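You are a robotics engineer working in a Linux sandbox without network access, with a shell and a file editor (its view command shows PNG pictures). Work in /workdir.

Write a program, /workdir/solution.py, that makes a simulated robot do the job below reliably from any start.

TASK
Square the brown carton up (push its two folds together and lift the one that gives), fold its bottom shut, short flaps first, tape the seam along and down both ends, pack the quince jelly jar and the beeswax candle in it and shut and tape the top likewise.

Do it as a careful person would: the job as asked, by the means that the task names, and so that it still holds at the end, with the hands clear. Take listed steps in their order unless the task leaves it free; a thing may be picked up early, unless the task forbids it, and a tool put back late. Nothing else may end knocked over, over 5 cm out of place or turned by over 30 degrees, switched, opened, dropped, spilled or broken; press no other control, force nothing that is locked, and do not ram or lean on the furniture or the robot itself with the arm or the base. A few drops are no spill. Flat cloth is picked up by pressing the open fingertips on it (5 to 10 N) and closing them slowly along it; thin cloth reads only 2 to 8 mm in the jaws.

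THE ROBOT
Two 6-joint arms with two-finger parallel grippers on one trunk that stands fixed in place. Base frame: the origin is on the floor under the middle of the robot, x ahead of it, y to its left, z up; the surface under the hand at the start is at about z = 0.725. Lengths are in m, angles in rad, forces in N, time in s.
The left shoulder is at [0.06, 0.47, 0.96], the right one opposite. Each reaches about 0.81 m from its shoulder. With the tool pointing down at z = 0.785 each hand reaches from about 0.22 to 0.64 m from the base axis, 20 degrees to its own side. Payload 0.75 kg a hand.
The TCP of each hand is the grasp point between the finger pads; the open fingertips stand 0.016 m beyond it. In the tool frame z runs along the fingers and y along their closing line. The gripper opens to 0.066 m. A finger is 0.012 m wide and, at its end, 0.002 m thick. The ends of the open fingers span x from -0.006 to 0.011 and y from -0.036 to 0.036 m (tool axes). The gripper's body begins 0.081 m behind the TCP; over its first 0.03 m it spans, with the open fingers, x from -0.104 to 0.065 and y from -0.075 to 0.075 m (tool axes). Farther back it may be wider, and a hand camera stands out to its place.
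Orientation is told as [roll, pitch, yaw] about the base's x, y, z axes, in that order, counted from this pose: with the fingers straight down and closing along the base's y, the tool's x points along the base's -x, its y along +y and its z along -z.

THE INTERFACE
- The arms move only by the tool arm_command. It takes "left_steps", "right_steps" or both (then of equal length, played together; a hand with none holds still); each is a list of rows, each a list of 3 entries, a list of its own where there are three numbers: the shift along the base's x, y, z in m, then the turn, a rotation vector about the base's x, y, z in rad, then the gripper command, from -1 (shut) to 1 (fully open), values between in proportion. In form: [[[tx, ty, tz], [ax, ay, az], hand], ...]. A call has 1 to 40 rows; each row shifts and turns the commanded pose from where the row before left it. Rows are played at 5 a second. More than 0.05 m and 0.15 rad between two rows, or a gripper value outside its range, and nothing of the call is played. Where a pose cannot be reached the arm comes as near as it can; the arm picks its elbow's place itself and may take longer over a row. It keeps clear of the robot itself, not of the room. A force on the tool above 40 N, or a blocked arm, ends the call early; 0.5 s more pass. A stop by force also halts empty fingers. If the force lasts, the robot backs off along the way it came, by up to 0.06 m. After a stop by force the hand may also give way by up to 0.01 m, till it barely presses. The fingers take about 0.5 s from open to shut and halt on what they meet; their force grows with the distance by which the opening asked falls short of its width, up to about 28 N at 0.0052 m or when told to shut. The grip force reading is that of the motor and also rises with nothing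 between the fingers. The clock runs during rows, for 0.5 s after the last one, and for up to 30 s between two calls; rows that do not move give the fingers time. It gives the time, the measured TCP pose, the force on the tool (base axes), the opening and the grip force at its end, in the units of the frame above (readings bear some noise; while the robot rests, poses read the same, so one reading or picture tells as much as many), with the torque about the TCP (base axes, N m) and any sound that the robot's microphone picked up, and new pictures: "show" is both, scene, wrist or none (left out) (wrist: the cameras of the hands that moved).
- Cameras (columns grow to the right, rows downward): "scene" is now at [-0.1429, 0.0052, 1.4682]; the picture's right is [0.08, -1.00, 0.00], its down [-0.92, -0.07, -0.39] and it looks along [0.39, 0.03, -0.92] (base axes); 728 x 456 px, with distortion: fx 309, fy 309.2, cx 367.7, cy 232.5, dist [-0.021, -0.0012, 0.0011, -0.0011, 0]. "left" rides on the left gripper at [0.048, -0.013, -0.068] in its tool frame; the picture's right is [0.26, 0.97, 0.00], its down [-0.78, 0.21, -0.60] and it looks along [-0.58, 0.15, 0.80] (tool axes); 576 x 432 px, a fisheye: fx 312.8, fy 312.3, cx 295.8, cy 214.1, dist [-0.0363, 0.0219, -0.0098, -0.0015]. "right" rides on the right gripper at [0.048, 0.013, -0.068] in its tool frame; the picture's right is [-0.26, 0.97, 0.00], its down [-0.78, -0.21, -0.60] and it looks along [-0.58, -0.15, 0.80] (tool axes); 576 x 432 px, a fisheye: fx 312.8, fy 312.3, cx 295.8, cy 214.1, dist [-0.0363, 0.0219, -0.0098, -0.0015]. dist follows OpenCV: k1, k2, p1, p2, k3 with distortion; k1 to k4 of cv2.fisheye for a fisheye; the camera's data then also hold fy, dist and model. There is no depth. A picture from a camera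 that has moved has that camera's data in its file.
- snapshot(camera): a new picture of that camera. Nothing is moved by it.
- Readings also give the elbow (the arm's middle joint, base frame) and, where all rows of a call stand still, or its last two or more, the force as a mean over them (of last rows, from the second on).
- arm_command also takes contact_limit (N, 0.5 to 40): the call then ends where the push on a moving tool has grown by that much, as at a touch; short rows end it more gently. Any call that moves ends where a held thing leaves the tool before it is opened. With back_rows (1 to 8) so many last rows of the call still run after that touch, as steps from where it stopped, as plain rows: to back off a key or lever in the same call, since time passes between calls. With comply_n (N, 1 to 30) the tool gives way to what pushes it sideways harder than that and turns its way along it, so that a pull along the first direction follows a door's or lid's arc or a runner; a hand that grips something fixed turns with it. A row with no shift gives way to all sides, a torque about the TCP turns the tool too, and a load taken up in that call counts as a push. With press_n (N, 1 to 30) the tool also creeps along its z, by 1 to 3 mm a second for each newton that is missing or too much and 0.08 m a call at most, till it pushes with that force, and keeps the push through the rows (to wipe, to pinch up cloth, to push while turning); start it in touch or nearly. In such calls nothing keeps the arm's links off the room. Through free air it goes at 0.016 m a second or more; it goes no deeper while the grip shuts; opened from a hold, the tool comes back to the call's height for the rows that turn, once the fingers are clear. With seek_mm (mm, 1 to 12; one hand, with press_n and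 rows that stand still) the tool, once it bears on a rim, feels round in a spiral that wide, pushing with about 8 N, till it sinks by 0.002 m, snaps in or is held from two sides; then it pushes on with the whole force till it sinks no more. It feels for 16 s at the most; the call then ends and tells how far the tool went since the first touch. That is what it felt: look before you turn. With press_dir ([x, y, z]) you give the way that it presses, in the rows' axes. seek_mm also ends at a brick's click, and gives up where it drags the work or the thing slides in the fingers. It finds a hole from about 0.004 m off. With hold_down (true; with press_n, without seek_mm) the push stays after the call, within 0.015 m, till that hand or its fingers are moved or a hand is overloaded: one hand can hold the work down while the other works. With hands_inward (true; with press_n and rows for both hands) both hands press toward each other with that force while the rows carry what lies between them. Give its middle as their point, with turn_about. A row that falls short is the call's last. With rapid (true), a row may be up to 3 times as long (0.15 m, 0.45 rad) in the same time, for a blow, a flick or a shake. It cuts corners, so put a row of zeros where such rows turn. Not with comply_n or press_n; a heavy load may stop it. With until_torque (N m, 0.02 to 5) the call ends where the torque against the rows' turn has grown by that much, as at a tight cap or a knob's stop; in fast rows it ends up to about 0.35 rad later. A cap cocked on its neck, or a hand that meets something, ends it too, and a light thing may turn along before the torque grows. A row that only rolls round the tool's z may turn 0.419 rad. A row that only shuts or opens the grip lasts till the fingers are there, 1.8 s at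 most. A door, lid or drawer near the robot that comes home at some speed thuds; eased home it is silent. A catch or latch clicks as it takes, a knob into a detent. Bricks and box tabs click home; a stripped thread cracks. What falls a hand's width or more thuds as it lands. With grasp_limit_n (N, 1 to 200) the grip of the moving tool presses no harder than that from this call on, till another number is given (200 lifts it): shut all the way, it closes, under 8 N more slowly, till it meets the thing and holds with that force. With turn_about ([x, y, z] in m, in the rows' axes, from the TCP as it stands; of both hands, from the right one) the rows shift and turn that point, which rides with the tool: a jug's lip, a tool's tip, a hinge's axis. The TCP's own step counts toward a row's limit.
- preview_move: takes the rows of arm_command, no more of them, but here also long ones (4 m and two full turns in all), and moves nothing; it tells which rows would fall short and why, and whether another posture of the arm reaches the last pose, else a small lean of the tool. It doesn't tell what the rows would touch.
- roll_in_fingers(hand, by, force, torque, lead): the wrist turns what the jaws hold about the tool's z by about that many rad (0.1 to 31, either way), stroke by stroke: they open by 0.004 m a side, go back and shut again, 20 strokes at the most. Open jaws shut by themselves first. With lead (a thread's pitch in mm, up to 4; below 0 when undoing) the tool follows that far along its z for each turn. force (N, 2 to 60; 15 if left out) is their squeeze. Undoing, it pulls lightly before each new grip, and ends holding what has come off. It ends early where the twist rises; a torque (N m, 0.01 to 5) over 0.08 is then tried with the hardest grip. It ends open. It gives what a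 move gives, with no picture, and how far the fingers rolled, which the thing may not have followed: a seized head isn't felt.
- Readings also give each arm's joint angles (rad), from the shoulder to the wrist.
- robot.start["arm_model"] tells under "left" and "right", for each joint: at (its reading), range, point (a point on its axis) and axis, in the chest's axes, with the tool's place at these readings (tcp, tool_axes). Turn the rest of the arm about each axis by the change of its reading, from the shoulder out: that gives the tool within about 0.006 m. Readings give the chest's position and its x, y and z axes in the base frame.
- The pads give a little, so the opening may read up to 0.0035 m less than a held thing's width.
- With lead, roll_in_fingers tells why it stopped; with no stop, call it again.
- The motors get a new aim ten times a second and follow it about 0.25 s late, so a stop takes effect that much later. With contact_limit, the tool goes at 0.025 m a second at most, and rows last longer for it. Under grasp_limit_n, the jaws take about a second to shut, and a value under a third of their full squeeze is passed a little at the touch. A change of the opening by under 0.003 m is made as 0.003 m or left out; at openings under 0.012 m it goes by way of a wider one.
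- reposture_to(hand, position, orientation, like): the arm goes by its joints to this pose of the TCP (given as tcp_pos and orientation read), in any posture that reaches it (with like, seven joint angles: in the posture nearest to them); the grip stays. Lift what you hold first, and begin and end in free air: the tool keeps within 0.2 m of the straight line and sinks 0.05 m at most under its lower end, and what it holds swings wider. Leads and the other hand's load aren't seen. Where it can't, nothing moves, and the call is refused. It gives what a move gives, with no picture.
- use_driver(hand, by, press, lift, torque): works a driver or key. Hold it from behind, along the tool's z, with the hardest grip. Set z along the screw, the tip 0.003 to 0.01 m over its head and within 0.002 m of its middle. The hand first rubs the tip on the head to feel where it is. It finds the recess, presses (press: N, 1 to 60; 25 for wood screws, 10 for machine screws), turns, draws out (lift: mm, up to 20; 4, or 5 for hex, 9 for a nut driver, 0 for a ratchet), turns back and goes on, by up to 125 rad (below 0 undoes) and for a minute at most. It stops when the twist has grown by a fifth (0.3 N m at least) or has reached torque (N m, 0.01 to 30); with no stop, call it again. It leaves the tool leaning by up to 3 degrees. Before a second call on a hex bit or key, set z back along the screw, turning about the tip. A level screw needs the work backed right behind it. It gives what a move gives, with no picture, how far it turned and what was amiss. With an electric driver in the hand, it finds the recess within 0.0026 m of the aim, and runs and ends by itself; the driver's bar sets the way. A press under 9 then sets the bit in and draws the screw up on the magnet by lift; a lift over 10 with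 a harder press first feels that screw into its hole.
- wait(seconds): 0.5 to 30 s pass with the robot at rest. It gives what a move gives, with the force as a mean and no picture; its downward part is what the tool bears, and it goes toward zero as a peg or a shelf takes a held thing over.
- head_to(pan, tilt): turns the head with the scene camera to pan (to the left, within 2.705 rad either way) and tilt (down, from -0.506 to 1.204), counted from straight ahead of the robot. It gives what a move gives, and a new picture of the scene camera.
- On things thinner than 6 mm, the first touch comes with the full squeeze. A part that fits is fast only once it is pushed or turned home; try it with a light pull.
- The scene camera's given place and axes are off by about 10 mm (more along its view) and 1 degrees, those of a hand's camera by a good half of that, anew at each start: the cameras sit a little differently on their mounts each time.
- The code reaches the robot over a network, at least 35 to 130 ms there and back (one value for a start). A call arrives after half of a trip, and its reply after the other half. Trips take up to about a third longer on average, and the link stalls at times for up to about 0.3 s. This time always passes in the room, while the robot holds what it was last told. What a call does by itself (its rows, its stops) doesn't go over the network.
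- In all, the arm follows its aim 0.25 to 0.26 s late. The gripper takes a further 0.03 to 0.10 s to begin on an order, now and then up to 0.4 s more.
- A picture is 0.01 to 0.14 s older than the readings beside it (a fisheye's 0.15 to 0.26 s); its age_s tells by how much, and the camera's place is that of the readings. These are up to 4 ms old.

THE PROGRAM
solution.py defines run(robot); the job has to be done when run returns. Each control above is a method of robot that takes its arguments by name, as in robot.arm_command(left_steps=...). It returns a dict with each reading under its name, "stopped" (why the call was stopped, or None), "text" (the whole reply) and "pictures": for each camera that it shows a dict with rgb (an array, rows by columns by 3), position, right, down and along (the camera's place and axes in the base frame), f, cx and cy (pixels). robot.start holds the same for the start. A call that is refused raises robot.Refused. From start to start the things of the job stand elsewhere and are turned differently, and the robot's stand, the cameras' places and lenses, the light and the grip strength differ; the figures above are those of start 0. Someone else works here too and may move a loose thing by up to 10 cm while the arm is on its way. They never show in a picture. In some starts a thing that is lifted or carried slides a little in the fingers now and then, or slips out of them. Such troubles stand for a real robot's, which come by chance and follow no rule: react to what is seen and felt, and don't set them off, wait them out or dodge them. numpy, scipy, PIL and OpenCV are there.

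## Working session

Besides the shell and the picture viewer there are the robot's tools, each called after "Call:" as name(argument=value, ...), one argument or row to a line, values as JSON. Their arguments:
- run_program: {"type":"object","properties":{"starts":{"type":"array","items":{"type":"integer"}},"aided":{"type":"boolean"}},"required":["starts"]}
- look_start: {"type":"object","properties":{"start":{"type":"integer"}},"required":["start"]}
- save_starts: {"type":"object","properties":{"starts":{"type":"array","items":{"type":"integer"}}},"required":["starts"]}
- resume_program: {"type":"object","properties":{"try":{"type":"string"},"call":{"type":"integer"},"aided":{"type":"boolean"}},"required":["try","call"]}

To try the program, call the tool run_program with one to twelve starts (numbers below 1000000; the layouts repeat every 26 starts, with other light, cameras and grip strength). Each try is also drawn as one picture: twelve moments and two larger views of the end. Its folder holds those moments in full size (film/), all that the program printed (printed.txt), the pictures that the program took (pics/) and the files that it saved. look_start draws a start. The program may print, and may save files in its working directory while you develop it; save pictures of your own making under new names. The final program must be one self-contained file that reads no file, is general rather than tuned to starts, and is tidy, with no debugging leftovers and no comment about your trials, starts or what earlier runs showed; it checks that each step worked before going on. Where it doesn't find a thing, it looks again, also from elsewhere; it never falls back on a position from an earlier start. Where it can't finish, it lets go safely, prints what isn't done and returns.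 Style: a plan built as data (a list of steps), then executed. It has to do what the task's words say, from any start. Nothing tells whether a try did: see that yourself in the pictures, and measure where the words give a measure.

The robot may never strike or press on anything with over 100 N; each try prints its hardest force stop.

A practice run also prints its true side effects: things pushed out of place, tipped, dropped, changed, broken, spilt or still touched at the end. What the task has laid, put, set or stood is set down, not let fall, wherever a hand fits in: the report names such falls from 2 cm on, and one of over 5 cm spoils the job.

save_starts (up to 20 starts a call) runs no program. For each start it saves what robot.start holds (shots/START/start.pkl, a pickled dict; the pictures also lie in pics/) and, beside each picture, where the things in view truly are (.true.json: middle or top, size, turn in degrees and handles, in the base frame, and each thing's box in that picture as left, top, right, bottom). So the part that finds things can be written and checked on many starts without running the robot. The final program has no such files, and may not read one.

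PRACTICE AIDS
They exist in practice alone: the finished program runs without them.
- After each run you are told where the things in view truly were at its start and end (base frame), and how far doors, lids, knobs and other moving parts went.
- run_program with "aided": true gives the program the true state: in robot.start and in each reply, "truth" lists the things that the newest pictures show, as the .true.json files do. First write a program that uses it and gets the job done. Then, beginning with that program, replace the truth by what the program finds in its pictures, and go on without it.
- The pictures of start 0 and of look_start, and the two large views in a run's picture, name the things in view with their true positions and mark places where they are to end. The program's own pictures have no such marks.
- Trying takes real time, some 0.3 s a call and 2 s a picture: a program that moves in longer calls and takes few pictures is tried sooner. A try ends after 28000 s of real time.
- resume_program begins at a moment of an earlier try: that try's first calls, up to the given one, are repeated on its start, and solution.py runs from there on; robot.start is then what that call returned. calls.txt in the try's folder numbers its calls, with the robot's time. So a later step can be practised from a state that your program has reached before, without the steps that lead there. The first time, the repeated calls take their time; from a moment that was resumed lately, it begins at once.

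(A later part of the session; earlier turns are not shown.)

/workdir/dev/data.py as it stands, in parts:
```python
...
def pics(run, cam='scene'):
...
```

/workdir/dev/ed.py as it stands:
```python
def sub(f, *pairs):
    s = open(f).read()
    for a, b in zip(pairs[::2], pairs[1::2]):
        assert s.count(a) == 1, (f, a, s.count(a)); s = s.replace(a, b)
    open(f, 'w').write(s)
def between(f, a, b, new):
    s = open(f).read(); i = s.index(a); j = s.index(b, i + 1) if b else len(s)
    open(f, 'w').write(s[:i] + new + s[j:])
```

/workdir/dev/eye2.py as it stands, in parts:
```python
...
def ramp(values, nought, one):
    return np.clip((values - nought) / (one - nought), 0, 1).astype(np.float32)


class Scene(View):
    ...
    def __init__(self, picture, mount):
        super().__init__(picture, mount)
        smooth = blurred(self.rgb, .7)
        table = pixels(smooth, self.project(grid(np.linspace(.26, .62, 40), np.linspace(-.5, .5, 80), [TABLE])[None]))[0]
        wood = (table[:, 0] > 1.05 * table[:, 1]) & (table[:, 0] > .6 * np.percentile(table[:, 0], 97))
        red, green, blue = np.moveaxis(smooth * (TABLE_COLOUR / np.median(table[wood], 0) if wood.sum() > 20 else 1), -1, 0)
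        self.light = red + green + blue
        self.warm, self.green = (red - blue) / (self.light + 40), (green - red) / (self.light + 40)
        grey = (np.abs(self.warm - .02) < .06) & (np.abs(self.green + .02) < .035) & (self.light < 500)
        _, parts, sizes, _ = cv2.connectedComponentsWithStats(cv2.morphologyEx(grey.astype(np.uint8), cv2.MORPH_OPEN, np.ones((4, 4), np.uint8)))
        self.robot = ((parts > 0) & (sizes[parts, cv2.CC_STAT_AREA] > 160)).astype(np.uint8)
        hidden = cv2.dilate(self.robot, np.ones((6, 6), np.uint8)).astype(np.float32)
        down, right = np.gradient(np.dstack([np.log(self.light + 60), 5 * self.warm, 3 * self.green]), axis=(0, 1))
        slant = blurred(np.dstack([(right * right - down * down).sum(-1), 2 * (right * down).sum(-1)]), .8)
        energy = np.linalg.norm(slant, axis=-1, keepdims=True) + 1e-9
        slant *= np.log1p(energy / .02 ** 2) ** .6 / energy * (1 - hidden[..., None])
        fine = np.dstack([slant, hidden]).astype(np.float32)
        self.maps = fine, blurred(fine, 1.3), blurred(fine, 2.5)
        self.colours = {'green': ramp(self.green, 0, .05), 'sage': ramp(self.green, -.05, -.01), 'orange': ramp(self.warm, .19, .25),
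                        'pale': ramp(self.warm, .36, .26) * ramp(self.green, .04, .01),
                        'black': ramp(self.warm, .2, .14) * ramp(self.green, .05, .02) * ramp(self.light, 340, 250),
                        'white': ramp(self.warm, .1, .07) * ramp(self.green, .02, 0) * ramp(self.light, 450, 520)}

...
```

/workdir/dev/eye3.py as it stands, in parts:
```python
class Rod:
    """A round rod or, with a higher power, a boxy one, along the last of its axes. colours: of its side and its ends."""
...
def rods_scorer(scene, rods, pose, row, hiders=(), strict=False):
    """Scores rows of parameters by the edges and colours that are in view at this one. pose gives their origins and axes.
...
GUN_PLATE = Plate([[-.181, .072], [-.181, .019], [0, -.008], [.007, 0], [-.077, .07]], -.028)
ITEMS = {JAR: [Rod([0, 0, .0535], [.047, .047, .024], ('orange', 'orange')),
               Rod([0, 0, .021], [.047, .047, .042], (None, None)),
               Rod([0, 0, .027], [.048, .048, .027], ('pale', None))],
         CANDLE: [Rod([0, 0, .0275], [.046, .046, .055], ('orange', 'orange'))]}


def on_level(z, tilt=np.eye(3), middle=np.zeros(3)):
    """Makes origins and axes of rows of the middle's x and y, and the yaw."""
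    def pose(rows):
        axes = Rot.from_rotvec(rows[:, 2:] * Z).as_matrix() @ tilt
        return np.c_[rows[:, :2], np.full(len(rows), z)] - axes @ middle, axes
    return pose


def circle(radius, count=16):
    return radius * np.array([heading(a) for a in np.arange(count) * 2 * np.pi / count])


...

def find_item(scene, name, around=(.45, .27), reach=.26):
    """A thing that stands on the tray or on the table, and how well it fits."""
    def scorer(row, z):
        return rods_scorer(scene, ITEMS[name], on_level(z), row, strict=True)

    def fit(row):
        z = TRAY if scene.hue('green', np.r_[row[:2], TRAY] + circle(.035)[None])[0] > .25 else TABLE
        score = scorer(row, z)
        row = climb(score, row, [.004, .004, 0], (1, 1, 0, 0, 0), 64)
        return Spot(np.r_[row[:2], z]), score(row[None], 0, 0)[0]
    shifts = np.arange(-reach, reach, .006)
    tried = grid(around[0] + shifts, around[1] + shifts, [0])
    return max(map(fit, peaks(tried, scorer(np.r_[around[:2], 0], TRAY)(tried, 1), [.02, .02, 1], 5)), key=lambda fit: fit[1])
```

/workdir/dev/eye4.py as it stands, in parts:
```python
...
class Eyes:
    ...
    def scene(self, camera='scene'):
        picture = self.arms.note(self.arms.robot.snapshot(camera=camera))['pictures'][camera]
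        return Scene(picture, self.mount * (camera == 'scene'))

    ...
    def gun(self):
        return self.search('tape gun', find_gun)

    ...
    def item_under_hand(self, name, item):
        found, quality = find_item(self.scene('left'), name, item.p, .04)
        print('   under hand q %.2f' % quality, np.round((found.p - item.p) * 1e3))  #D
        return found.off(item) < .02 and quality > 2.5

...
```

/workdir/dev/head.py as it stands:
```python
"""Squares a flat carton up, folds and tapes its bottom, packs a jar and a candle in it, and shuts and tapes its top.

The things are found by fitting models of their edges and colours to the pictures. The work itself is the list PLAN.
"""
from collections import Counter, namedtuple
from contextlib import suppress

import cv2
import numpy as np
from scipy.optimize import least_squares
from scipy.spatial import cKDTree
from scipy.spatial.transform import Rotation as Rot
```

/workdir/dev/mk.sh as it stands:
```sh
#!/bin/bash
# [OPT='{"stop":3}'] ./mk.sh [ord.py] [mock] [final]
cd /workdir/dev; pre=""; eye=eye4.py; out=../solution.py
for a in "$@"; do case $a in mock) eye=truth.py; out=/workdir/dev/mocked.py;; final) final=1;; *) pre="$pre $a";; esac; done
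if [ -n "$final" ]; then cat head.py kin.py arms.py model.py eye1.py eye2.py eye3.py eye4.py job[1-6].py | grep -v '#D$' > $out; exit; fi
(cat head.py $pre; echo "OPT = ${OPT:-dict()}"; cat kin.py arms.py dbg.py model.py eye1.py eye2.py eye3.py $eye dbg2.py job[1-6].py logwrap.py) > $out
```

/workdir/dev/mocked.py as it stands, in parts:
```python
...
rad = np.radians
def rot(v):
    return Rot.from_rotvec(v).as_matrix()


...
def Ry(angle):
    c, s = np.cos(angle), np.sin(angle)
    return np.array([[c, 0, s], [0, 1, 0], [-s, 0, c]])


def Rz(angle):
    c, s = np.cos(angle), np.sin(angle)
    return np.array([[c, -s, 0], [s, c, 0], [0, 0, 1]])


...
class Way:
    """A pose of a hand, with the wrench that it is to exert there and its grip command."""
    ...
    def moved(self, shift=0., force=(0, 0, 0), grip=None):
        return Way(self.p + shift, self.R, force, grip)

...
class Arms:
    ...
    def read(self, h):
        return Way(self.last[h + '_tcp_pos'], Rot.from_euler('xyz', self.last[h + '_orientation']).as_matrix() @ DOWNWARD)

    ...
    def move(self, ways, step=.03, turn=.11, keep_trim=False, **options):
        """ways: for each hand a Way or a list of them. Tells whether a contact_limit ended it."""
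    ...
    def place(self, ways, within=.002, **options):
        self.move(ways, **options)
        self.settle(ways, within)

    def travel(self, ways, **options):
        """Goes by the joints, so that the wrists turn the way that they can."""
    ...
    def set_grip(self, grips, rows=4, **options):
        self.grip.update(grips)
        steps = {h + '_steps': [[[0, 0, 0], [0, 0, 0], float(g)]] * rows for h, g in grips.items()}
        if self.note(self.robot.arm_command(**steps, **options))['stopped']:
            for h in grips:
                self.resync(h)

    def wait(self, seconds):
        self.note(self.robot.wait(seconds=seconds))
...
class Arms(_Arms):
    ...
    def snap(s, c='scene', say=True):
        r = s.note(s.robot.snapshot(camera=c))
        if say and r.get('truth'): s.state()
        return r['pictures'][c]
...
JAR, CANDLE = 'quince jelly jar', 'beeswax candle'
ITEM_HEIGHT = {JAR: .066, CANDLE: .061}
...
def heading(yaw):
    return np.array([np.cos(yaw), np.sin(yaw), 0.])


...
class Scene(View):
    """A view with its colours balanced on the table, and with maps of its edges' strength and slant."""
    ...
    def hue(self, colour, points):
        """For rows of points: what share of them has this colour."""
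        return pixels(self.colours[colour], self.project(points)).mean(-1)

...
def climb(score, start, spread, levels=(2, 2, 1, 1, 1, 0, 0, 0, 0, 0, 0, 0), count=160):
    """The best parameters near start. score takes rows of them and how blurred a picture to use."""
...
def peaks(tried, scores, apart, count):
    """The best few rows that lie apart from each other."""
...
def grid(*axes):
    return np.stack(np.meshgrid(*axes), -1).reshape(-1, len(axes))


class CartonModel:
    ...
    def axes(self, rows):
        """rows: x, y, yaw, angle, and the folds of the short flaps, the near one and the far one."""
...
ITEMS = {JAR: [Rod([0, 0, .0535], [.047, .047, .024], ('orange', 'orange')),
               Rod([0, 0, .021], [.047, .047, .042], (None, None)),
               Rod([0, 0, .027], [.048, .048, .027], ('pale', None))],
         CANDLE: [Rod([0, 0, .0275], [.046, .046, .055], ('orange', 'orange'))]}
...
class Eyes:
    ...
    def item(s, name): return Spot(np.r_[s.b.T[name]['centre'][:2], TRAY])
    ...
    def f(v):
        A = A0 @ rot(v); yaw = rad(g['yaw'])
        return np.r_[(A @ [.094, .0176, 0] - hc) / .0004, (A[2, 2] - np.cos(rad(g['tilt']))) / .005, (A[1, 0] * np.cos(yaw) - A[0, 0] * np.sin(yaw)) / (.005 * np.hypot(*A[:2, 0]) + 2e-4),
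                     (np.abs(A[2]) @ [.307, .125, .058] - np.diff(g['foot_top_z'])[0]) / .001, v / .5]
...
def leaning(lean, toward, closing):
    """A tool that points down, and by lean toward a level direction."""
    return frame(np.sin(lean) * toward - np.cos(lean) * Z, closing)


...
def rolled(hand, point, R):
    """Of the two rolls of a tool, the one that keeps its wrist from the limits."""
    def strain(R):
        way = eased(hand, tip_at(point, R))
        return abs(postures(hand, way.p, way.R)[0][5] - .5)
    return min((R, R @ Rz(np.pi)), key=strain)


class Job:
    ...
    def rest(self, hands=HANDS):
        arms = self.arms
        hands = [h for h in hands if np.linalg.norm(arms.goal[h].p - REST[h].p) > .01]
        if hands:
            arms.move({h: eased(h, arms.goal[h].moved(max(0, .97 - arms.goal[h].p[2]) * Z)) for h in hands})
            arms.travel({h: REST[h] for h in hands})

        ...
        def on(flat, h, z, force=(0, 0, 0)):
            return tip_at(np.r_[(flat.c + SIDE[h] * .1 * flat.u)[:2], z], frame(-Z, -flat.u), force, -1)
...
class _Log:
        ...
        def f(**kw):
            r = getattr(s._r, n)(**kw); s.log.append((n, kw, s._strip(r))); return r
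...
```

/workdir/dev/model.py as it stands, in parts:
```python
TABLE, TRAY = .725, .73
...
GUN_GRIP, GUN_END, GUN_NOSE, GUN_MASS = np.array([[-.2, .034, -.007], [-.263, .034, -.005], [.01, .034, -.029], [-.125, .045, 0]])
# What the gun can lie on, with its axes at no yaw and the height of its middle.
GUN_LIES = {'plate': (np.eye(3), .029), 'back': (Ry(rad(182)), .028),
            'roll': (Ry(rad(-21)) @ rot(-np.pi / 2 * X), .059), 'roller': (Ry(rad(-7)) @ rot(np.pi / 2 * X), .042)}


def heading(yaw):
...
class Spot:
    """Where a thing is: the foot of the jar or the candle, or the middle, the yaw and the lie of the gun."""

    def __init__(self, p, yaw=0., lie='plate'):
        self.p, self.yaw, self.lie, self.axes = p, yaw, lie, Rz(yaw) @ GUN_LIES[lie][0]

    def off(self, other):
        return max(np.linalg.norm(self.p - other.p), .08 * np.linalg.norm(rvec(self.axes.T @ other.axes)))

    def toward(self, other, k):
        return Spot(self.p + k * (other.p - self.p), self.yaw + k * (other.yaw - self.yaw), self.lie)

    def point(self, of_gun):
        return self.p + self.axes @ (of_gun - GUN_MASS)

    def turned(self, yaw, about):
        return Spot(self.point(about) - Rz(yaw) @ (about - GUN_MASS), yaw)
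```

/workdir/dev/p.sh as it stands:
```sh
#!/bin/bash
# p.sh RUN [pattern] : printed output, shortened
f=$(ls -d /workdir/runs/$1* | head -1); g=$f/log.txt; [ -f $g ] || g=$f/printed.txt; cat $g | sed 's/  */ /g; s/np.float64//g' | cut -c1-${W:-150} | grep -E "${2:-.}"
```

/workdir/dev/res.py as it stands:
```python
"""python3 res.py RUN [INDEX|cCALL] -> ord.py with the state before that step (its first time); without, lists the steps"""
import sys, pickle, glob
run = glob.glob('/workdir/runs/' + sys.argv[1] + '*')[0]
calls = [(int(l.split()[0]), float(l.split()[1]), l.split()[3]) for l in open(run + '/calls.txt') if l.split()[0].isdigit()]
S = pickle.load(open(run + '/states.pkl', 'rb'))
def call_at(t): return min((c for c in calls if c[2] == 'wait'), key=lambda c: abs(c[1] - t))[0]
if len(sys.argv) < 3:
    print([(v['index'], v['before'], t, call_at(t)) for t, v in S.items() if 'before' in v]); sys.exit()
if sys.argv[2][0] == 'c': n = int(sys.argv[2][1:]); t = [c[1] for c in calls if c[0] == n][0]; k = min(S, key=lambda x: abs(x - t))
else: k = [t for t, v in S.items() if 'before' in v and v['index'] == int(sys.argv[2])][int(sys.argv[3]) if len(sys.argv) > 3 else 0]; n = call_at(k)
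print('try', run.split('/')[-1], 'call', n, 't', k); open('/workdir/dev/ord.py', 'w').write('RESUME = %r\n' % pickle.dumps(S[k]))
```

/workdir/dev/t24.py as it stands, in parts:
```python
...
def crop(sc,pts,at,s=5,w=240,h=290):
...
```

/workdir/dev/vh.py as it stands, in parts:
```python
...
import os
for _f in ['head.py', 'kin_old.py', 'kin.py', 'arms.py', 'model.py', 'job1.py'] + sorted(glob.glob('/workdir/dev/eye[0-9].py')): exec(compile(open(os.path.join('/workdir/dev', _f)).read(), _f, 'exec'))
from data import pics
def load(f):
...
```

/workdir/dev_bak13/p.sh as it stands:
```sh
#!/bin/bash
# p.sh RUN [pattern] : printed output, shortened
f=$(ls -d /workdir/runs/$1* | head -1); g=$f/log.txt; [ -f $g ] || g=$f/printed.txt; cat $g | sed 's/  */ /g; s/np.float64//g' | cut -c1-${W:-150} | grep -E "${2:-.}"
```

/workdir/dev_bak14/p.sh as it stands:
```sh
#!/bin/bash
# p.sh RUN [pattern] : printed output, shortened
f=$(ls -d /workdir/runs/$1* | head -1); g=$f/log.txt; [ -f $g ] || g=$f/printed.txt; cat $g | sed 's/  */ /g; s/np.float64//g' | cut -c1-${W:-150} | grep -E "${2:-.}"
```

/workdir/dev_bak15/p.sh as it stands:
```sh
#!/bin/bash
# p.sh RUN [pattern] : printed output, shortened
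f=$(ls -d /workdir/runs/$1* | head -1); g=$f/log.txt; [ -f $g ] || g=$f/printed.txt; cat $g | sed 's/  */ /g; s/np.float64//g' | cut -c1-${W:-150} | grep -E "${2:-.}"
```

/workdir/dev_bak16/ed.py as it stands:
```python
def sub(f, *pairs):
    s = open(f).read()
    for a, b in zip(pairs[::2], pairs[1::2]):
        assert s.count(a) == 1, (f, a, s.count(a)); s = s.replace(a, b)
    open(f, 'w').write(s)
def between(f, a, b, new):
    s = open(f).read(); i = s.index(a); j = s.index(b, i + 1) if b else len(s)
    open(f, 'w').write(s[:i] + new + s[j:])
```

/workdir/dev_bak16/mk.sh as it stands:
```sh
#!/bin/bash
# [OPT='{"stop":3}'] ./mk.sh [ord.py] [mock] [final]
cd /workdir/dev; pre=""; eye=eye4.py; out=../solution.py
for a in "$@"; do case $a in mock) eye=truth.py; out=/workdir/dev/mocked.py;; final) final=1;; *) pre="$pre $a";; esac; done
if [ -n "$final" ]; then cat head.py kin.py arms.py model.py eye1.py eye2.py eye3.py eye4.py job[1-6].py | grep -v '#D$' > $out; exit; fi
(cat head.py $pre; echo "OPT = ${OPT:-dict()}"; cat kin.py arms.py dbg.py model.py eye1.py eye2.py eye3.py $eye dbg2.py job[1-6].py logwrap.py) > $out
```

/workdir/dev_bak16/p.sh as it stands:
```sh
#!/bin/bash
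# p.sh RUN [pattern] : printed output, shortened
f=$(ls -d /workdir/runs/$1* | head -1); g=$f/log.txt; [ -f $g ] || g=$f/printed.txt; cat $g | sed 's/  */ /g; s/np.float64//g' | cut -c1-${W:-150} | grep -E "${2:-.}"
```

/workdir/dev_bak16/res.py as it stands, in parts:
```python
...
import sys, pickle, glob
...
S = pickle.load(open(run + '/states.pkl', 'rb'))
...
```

```bash
cd /workdir/dev; W=150 ./p.sh 101 'set|seen|STOP|\)\)'; python3 t59.py 101
```

```text
set 27 [1.1, -0.5]
set 22 [5.3, 1.1]
set 17 [9.8, 4.8]
 seen carton lying [ 0.462 -0.006] yaw -90 angle 93 [-0. -0. -0.] q 1.89 err [0. 1. 0. 0.]
 STOP stopped in row 8 (left hand): the force on the tool changed by as much as was asked; the commanded pose now li
 STOP stopped in row 2 (left hand): the force on the tool changed by as much as was asked; the commanded pose now li
 STOP stopped in row 3 (right hand): the force on the tool changed by as much as was asked; the commanded pose now l
 seen carton upright [0.34 0.002] yaw -90 angle 94 [ 3. -2. 2.] q 2.22 err [ 0. -0. 0. 1.]
101
579.3 pitch   -0 roll   0 c  443  841 | l pitch  -63 at  -55   -8 | r pitch  -63 at  -47   -9 
580.9 pitch   -0 roll   0 c  452  841 | l pitch  -64 at  -55   -8 | r pitch  -63 at  -50  -10 
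582.2 pitch   -1 roll   0 c  460  841 | l pitch  -64 at  -55   -9 | r pitch  -64 at  -51  -10 
583.6 pitch    6 roll   1 c  457  848 | l pitch  -63 at  -55   -8 | r pitch  -63 at  -50  -11 
586.2 pitch   47 roll   2 c  451  859 | l pitch  -46 at  -58   -7 | r pitch  -45 at  -54  -10 
588.6 pitch   64 roll   1 c  454  855 | l pitch  -26 at  -59  -14 | r pitch  -26 at  -55  -14 
591.0 pitch   83 roll   1 c  461  807 | l pitch   -7 at  -61  -16 | r pitch   -6 at  -57  -15 
591.8 pitch   85 roll   1 c  462  802 | l pitch   -7 at  -61  -16 | r pitch   -6 at  -58  -15 
592.6 pitch   87 roll   1 c  461  798 | l pitch   -7 at  -61  -16 | r pitch   -7 at  -57  -17 
593.4 pitch   87 roll   0 c  462  797 | l pitch   -8 at  -61  -16 | r pitch   -7 at  -57  -16 
596.0 pitch   90 roll   0 c  462  794 | l pitch   -7 at -112  -38 | r pitch   -7 at -106  -39 
597.0 pitch   90 roll   0 c  462  794 | l pitch   -7 at -147  -37 | r pitch   -7 at -149  -38 
```

```bash
cd /workdir/dev; python3 res.py 101 20; cat >> ord.py <<'E'
def knock(job):
    arms = job.arms
    for name, way in ((JAR, heading(2.)), (CANDLE, heading(-1.2))):
        job.rest(); p = job.eyes.item(name).p
        R = leaning(0, X, np.cross(Z, way)); R = rolled('left', p, R)
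        top = Way(p + (ITEM_HEIGHT[name] - .008) * Z, R)
        arms.travel({'left': top.moved(.1 * Z, grip=1)}); arms.place({'left': top}, step=.015)
        arms.set_grip({'left': -1}, 7, grasp_limit_n=14)
        arms.move({'left': [top.moved(.03 * Z), Way(top.p + .0 * Z + .02 * way, rot(.9 * np.cross(Z, way)) @ R)]}, step=.01)
        arms.set_grip({'left': 1}, 4, grasp_limit_n=200)
        arms.move({'left': top.moved(.1 * Z)}); arms.snap('left'); job.rest(); arms.snap(); arms.wait(10); arms.snap()
E
OPT='{"start":20,"stop":20,"pre":"knock(job)"}' ./mk.sh ord.py
```

```text
try 101_start37 call 369 t 644.4
```

Call:
resume_program(
  try="101_start37",
  call=369,
  aided=true,
)

```text
start 37: the program ran to its end; ended at 712 s after 33 calls; force stops 0; side effects: none; picture: runs/102_start37/film.png
truly, at the start (base frame, m): brown carton middle [0.399, 0.006, 0.727], turned -116.0 degrees; quince jelly jar middle [0.428, 0.285, 0.763], turned -90.0 degrees; brown carton inside top [0.359, 0.025, 0.793], turned -116.0 degrees; beeswax candle middle [0.338, 0.284, 0.76], turned 0.0 degrees; brown carton back bottom flap middle [0.267, -0.075, 0.735], turned to 0.0 degrees (shut 90.0, open 0.0); brown carton back wall middle [0.342, -0.111, 0.735], turned to 178.0 degrees (shut 90.0, open 0.0); gift tray middle [0.383, 0.285, 0.732], turned -90.0 degrees; brown carton front bottom flap middle [0.323, 0.042, 0.727], turned to 0.0 degrees (shut 90.0, open 0.0); brown carton left bottom flap middle [0.342, 0.072, 0.733], turned to 0.0 degrees (shut 90.0, open 0.0); brown carton left wall middle [0.414, 0.037, 0.733], turned to 2.0 degrees (shut 90.0, open 0.0); brown carton back top flap middle [0.418, -0.148, 0.735], turned to 0.0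 degrees (shut 90.0, open 0.0); brown carton front top flap middle [0.474, -0.031, 0.727], turned to 0.0 degrees (shut 90.0, open 0.0); brown carton left top flap middle [0.486, 0.002, 0.733], turned to 0.0 degrees (shut 90.0, open 0.0); green tape gun middle [0.373, -0.318, 0.754], turned 0.0 degrees
truly, at the end (base frame, m): brown carton middle [0.406, 0.003, 0.777], turned -91.0 degrees; quince jelly jar middle [0.399, 0.309, 0.755], turned -153.0 degrees; beeswax candle middle [0.345, 0.265, 0.753], turned 23.0 degrees; green tape gun middle [0.37, -0.325, 0.754], turned 0.0 degrees; gift tray middle [0.383, 0.285, 0.732], turned -90.0 degrees; brown carton left top flap middle [0.34, 0.102, 0.857], turned to 0.8 degrees (shut 90.0, open 0.0); brown carton right top flap middle [0.338, -0.102, 0.857], turned to -0.8 degrees (shut 90.0, open 0.0); brown carton left wall middle [0.34, 0.102, 0.777], turned to 87.0 degrees (shut 90.0, open 0.0); brown carton right wall middle [0.338, -0.101, 0.777], turned to 87.0 degrees (shut 90.0, open 0.0); brown carton left bottom flap middle [0.341, 0.07, 0.736], turned to 100.0 degrees (shut 90.0, open 0.0); brown carton right bottom flap middle [0.337, -0.069, 0.738], turned to 102.2 degrees (shut 90.0, open 0.0); brown carton front top flap middle [0.406, 0.003, 0.861], turned to -0.7 degrees (shut 90.0, open 0.0); brown carton back top flap middle [0.273, -0.002, 0.861], turned to 1.3 degrees (shut 90.0, open 0.0)
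truly, parts that move: brown carton back bottom flap turns from 90 (shut) to 0 (open) degrees: 0 at the start, 0 to 90.8 on the way, 90.7 at the end; brown carton back wall turns from 90 (shut) to 0 (open) degrees: 178 at the start, 93 to 178 on the way, 93 at the end; brown carton front bottom flap turns from 90 (shut) to 0 (open) degrees: 0 at the start, 0 to 90.7 on the way, 90.6 at the end; brown carton left bottom flap turns from 90 (shut) to 0 (open) degrees: 0 at the start, 0 to 104.3 on the way, 100 at the end; brown carton left wall turns from 90 (shut) to 0 (open) degrees: 2 at the start, 2 to 87 on the way, 87 at the end; brown carton back top flap turns from 90 (shut) to 0 (open) degrees: 0 at the start, 0 to 5.5 on the way, 1.3 at the end; brown carton front top flap turns from 90 (shut) to 0 (open) degrees: 0 at the start, -12.6 to 1.4 on the way, -0.7 at the end; brown carton left top flap turns from 90 (shut) to 0 (open) degrees: 0 at the start, 0 to 4.5 on the way, 0.8 at the end
```

```bash
cd /workdir/dev; python3 - <<'E'
from vh import *
P=pics('102'); p=P[-1]
for q in P[-4:]: print(q['t'], [(q['truth'][n]['centre'], q['truth'][n]['yaw'], q['truth'][n]['tilt']) for n in ITEMS if n in q['truth']])
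a=Image.open(p['file']).convert('RGB').crop((170,170,310,280)).resize((700,550),Image.LANCZOS); b=Image.open(pics('102','left')[-1]['file']).convert('RGB')
W=Image.new('RGB',(1276,550)); W.paste(a,(0,0)); W.paste(b,(700,0)); W.save('/workdir/v/a.png')
E
```

```text
677.4 [([0.399, 0.309, 0.755], -153.0, 91), ([0.338, 0.284, 0.76], 0.0, 0)]
677.4 [([0.399, 0.309, 0.755], -153.0, 91), ([0.338, 0.284, 0.76], 0.0, 0)]
700.0 [([0.399, 0.309, 0.755], -153.0, 91), ([0.345, 0.265, 0.753], 23.0, 90)]
710.7 [([0.399, 0.309, 0.755], -153.0, 91), ([0.345, 0.265, 0.753], 23.0, 90)]
```

View /workdir/v/a.png

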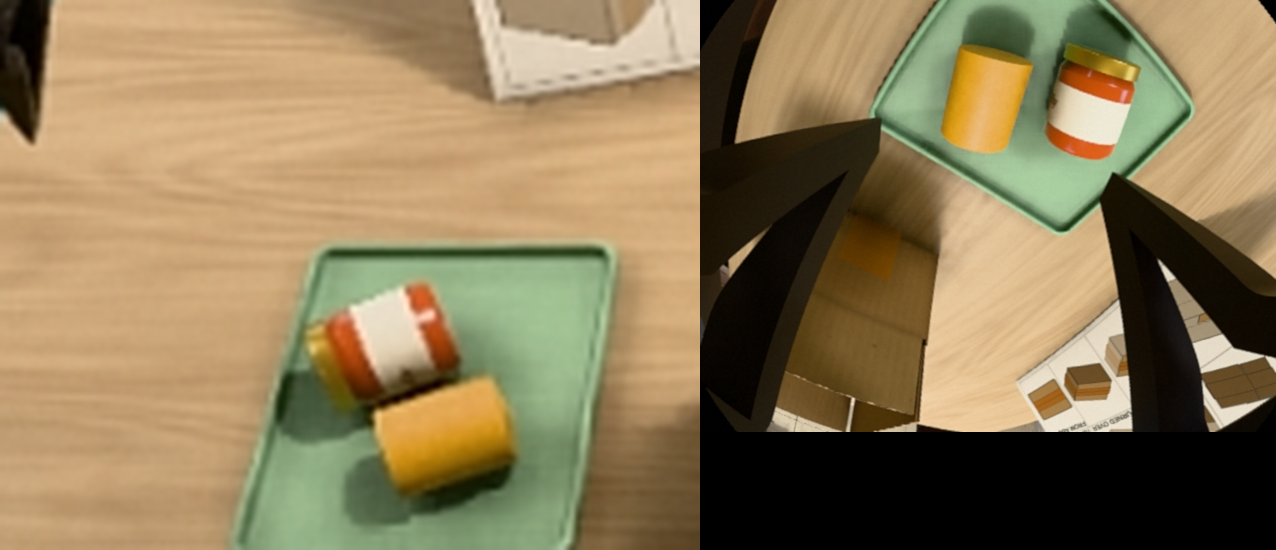

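```bash
cd /workdir/dev; grep -hE "seen (quince|bees)" ../runs/09[1-7]*/log.txt | sed 's/.*seen \(.\).* q \([0-9.]*\).*/\1\2/' | sort | tr '\n' ' '; python3 - <<'E'
from ed import *
sub('model.py', """# What the gun can lie on, with its axes at no yaw and the height of its middle.
""", """# What a thing can lie on, with its axes at no yaw and the height of its Spot.
""", "rot(np.pi / 2 * X), .042)}\n", "rot(np.pi / 2 * X), .042)}\nITEM_LIES = {'foot': (np.eye(3), 0.), 'side': (Ry(np.pi / 2), .024)}\n",
"the foot of the jar or the candle, or the middle, the yaw and the lie of the gun.", "the foot of the jar or the candle or the middle of the gun, its yaw, and what it lies on.", "Rz(yaw) @ GUN_LIES[lie][0]", "Rz(yaw) @ {**GUN_LIES, **ITEM_LIES}[lie][0]")
s = open('eye3.py').read(); i = s.index('def find_item(')
open('eye3.py', 'w').write(s[:i] + '''def find_item(scene, name, lie='foot', around=(.45, .27), reach=.28):
    """A thing on the tray or on the table, and how well it fits."""
    tilt, height = ITEM_LIES[lie]

    def scorer(row, z):
        return rods_scorer(scene, ITEMS[name], on_level(z + height, tilt), row, strict=True)

    def fit(row):
        z = TRAY if scene.hue('green', np.r_[row[:2], TRAY] + circle(.035)[None])[0] > .25 else TABLE
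        for levels in (1, 1, 0), (0, 0, 0):
            row = climb(scorer(row, z), row, [.004, .004, .15 * (lie == 'side')], levels, 80)
        return Spot(np.r_[row[:2], z + height], row[2], lie), scorer(row, z)(row[None], 0, 0)[0]
    shifts, starts = np.arange(-reach, reach, .006), []
    for yaw in rad(np.arange(0, 360, 30 if lie == 'side' else 360)):
        tried = grid(around[0] + shifts, around[1] + shifts, [yaw])
        starts += peaks(tried, scorer(np.r_[around[:2], yaw], TRAY)(tried, 1), [.02, .02, 1], 4)
    return max(map(fit, starts), key=lambda fit: fit[1])
''')
sub('eye4.py', "name, item.p, .04)", "name, 'foot', item.p, .04)")
E
cat > t61.py <<'E'
from vh import *
for spec in sys.argv[1:]:
    run, t0, t1, n = spec.split(':')
    P = pics(run); m = list(pickle.load(open(glob.glob('../runs/' + run + '*')[0] + '/states.pkl', 'rb')).values())[-1]['mount']
    P = [p for p in P if float(t0) < p['t'] < float(t1)]
    for p in P[::max(1, len(P) // int(n))][:int(n)]:
        sc = Scene(load(p['file']), m)
        for name in ITEMS:
            if name not in p['truth']: continue
            g = p['truth'][name]; o = f"{run} {p['t']} {name[-3:]} tilt {g['tilt']}"
            for lie in ITEM_LIES:
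                t = time.time(); f, q = find_item(sc, name, lie); t = time.time() - t
                o += ' | %s q %.2f err %s yaw %.0f %.1fs' % (lie, q, np.round((f.p + ITEM_HEIGHT[name] / 2 * f.axes[:, 2] - g['centre']) * 1e3), np.degrees(f.yaw), t)
            print(o)
E
python3 t61.py 102:670:720:4 097_start26:100:700:2 097_start29:100:500:2
```

```text
b3.78 b3.88 b3.90 b3.90 b3.90 b3.91 b3.91 b3.92 b3.94 b3.99 b4.02 b4.04 b4.04 b4.05 q3.65 q3.66 q3.76 q3.81 q3.81 q3.81 q3.83 q3.83 q3.86 q3.86 q3.88 q3.98 q4.00 102 677.4 jar tilt 91 | foot q 2.46 err [-73. -29.   8.] yaw -0 0.4s | side q 2.92 err [-49. -16.  -1.] yaw 23 3.6s
102 677.4 dle tilt 0 | foot q 4.02 err [-1.  2.  0.] yaw -0 0.1s | side q 3.44 err [ 1.  3. -6.] yaw 211 1.7s
102 677.4 jar tilt 91 | foot q 2.52 err [-72. -28.   8.] yaw -0 0.4s | side q 2.92 err [-49. -16.  -1.] yaw 23 3.6s
102 677.4 dle tilt 0 | foot q 4.02 err [-0.  2.  0.] yaw -0 0.1s | side q 3.46 err [ 1.  3. -6.] yaw 212 1.6s
102 700.0 jar tilt 91 | foot q 2.03 err [ 305. -277.    3.] yaw -0 0.4s | side q 2.90 err [-1.  2. -1.] yaw 118 3.7s
102 700.0 dle tilt 90 | foot q 2.51 err [ -49. -180.    2.] yaw -0 0.1s | side q 3.37 err [-4.  4.  1.] yaw 111 1.7s
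102 710.7 jar tilt 91 | foot q 2.03 err [ 305. -277.    3.] yaw -0 0.4s | side q 2.89 err [-1. -0. -1.] yaw 115 3.7s
102 710.7 dle tilt 90 | foot q 2.46 err [ -45. -179.    2.] yaw -0 0.1s | side q 3.38 err [-4.  4.  1.] yaw 111 1.8s
097_start26 104.2 jar tilt 0 | foot q 3.86 err [-1.  1.  0.] yaw -0 0.4s | side q 3.05 err [-82.  -1.  -9.] yaw 214 3.7s
097_start26 104.2 dle tilt 0 | foot q 3.96 err [0. 2. 0.] yaw -0 0.1s | side q 3.47 err [ 2.  4. -6.] yaw 215 1.6s
097_start26 379.1 jar tilt 0 | foot q 3.91 err [-1.  0.  0.] yaw -0 0.4s | side q 3.06 err [-82.  -2.  -9.] yaw 215 3.6s
097_start26 379.1 dle tilt 0 | foot q 4.07 err [0. 2. 0.] yaw -0 0.1s | side q 3.56 err [ 2.  4. -6.] yaw 214 1.6s
097_start29 102.1 jar tilt 0 | foot q 3.95 err [-0.  1.  0.] yaw -0 0.4s | side q 3.15 err [-77.  29.  -9.] yaw 215 3.6s
097_start29 102.1 dle tilt 0 | foot q 4.07 err [1. 2. 0.] yaw -0 0.1s | side q 3.56 err [ 2.  4. -6.] yaw 213 1.6s
097_start29 330.0 jar tilt 0 | foot q 4.01 err [-1.  1.  0.] yaw -0 0.4s | side q 3.13 err [-79.  29.  -9.] yaw 215 3.7s
097_start29 330.0 dle tilt 0 | foot q 4.01 err [1. 2. 0.] yaw -0 0.1s | side q 3.54 err [ 2.  4. -6.] yaw 213 1.6s
```

```bash
cd /workdir/dev; cp eye3.py /tmp/eye3.py; python3 - <<'E'
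from ed import *
s = open('eye3.py').read(); i = s.index('ITEMS = {'); j = s.index('         CANDLE: [')
open('eye3.py', 'w').write(s[:i] + '''ITEMS = {JAR: [Rod([0, 0, .061], [.049, .049, .01], (None, 'orange')),
               Rod([0, 0, .0275], [.047, .047, .055], ('red', None)),
               Rod([0, 0, .027], [.049, .049, .027], ('pale', None))],
''' + s[j:])
sub('eye2.py', "'pale': ramp(", "'red': ramp(self.green, -.15, -.22), 'pale': ramp(")
E
python3 t61.py 102:670:720:4 097_start26:100:700:2 097_start29:100:500:1 097_start34:100:500:1 097_start36:100:500:1 097_start40:100:500:1 095_start2:100:500:1 | grep jar
```

```text
102 677.4 jar tilt 91 | foot q 0.76 err [  10. -223.    3.] yaw -0 0.4s | side q 1.60 err [-4.  3. -1.] yaw 131 3.5s
102 677.4 jar tilt 91 | foot q 0.73 err [  10. -222.    3.] yaw -0 0.3s | side q 1.62 err [-4.  2. -1.] yaw 129 3.6s
102 700.0 jar tilt 91 | foot q 0.87 err [   8. -226.    3.] yaw -0 0.3s | side q 2.03 err [-3. -1. -1.] yaw 109 3.4s
102 710.7 jar tilt 91 | foot q 0.87 err [   9. -226.    3.] yaw -0 0.3s | side q 2.06 err [-3. -1. -1.] yaw 110 3.5s
097_start26 104.2 jar tilt 0 | foot q 0.13 err [15.  1.  0.] yaw -0 0.4s | side q 0.74 err [-85. 275. -14.] yaw 138 3.6s
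097_start26 379.1 jar tilt 0 | foot q 0.38 err [  74. -346.   -5.] yaw -0 0.4s | side q 0.83 err [-157.  276.  -14.] yaw 147 3.7s
097_start29 102.1 jar tilt 0 | foot q 0.12 err [ 7. 15.  0.] yaw -0 0.4s | side q 0.71 err [-71. 295. -14.] yaw 108 3.6s
097_start34 108.6 jar tilt 0 | foot q 0.05 err [17.  1.  0.] yaw -0 0.4s | side q 0.56 err [-163.  293.  -14.] yaw 141 3.5s
097_start36 101.8 jar tilt 0 | foot q 0.09 err [16.  1.  0.] yaw 0 0.4s | side q 0.84 err [-159.  316.  -14.] yaw 150 3.6s
097_start40 126.3 jar tilt 0 | foot q 0.15 err [ 142. -317.   -5.] yaw -0 0.3s | side q 0.75 err [-96. 300. -14.] yaw 146 3.4s
095_start2 128.0 jar tilt 0 | foot q 0.47 err [  39. -208.   -5.] yaw 0 0.3s | side q 1.01 err [-133.  285.  -14.] yaw 24 3.3s
```

```bash
cd /workdir/dev; cp /tmp/eye3.py eye3.py; python3 - <<'E'
from ed import *
s = open('eye3.py').read(); i = s.index('ITEMS = {'); j = s.index('\n\n\ndef on_level')
open('eye3.py', 'w').write(s[:i] + '''LABEL, WAX = Rod(.027 * Z, [.048, .048, .027], ('pale', None)), Rod(.0275 * Z, [.046, .046, .055], ('orange', 'orange'))
ITEMS = {JAR: {'foot': [LABEL, Rod(.0535 * Z, [.047, .047, .024], ('orange', 'orange')), Rod(.021 * Z, [.047, .047, .042], (None, None))],
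               'side': [LABEL, Rod(.061 * Z, [.05, .05, .01], (None, None))] + [Rod(z * Z, [.047, .047, .013], ('red', None)) for z in (.007, .047)]},
         CANDLE: {'foot': [WAX], 'side': [WAX]}}''' + s[j:])
sub('eye3.py', "ITEMS[name], on_level", "ITEMS[name][lie], on_level")
sub('eye2.py', "-.15, -.22", "-.12, -.2")
E
python3 t61.py 102:670:720:4 097_start26:100:700:1 097_start29:100:500:1 095_start2:100:500:1 | grep jar
```

```text
102 677.4 jar tilt 91 | foot q 2.46 err [-73. -29.   8.] yaw -0 0.4s | side q 1.53 err [ 3. -7. -1.] yaw 305 4.2s
102 677.4 jar tilt 91 | foot q 2.52 err [-72. -28.   8.] yaw -0 0.3s | side q 1.54 err [ 3. -7. -1.] yaw 305 4.4s
102 700.0 jar tilt 91 | foot q 2.03 err [ 305. -277.    3.] yaw -0 0.4s | side q 2.36 err [ 6. -6. -1.] yaw 299 4.2s
102 710.7 jar tilt 91 | foot q 2.03 err [ 305. -277.    3.] yaw -0 0.4s | side q 2.17 err [ 5. -7. -1.] yaw 300 4.3s
097_start26 104.2 jar tilt 0 | foot q 3.86 err [-1.  1.  0.] yaw -0 0.4s | side q 0.75 err [-85. 276. -14.] yaw 143 4.3s
097_start29 102.1 jar tilt 0 | foot q 3.95 err [-0.  1.  0.] yaw -0 0.3s | side q 0.76 err [-144.  305.  -14.] yaw 21 4.2s
095_start2 128.0 jar tilt 0 | foot q 3.90 err [-1.  2.  0.] yaw -0 0.4s | side q 0.67 err [  95. -199.  -14.] yaw 195 4.3s
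```

```bash
cd /workdir/dev; ls; wc -l head.py kin.py arms.py model.py eye?.py job?.py; cat mk.sh
```

```text
arms.py
calls.py
cam.py
camdelta.pkl
camfit.pkl
camobs.pkl
data.py
dbg.py
dbg2.py
ed.py
exp_cal.py
eye1.py
eye2.py
eye3.py
eye4.py
fric.py
full.py
geo.py
head.py
job1.py
job2.py
job3.py
job4.py
job5.py
job6.py
kin.py
kin_old.py
lg.py
logwrap.py
mk.sh
mock.py
mocked.py
model.py
mont.py
old
ord.py
p.sh
r1.py
res.py
rips.py
sm.sh
sq.py
stiff.py
sweep.py
t10.py
t11.py
t12.py
t13.py
t14.py
t15.py
t16.py
t20.py
t21.py
t22.py
t23.py
t24.py
t25.py
t26.py
t27.py
t28.py
t30.py
t31.py
t32.py
t33.py
t34.py
t35.py
t36.py
t37.sh
t38.py
t39.py
t40.py
t41.py
t42.py
t43.py
t44.py
t45.py
t50.py
t51.py
t52.py
t53.py
t54.py
t55.py
t56.py
t57.py
t58.py
t59.py
t60.py
t61.py
t_job3.py
tc.py
truth.py
tt.py
vh.py
   13 head.py
   79 kin.py
  224 arms.py
   80 model.py
   86 eye1.py
  164 eye2.py
  162 eye3.py
   91 eye4.py
   94 job1.py
  234 job2.py
   82 job3.py
  284 job4.py
  146 job5.py
   55 job6.py
 1794 total
#!/bin/bash
# [OPT='{"stop":3}'] ./mk.sh [ord.py] [mock] [final]
cd /workdir/dev; pre=""; eye=eye4.py; out=../solution.py
for a in "$@"; do case $a in mock) eye=truth.py; out=/workdir/dev/mocked.py;; final) final=1;; *) pre="$pre $a";; esac; done
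if [ -n "$final" ]; then cat head.py kin.py arms.py model.py eye1.py eye2.py eye3.py eye4.py job[1-6].py | grep -v '#D$' > $out; exit; fi
(cat head.py $pre; echo "OPT = ${OPT:-dict()}"; cat kin.py arms.py dbg.py model.py eye1.py eye2.py eye3.py $eye dbg2.py job[1-6].py logwrap.py) > $out
```

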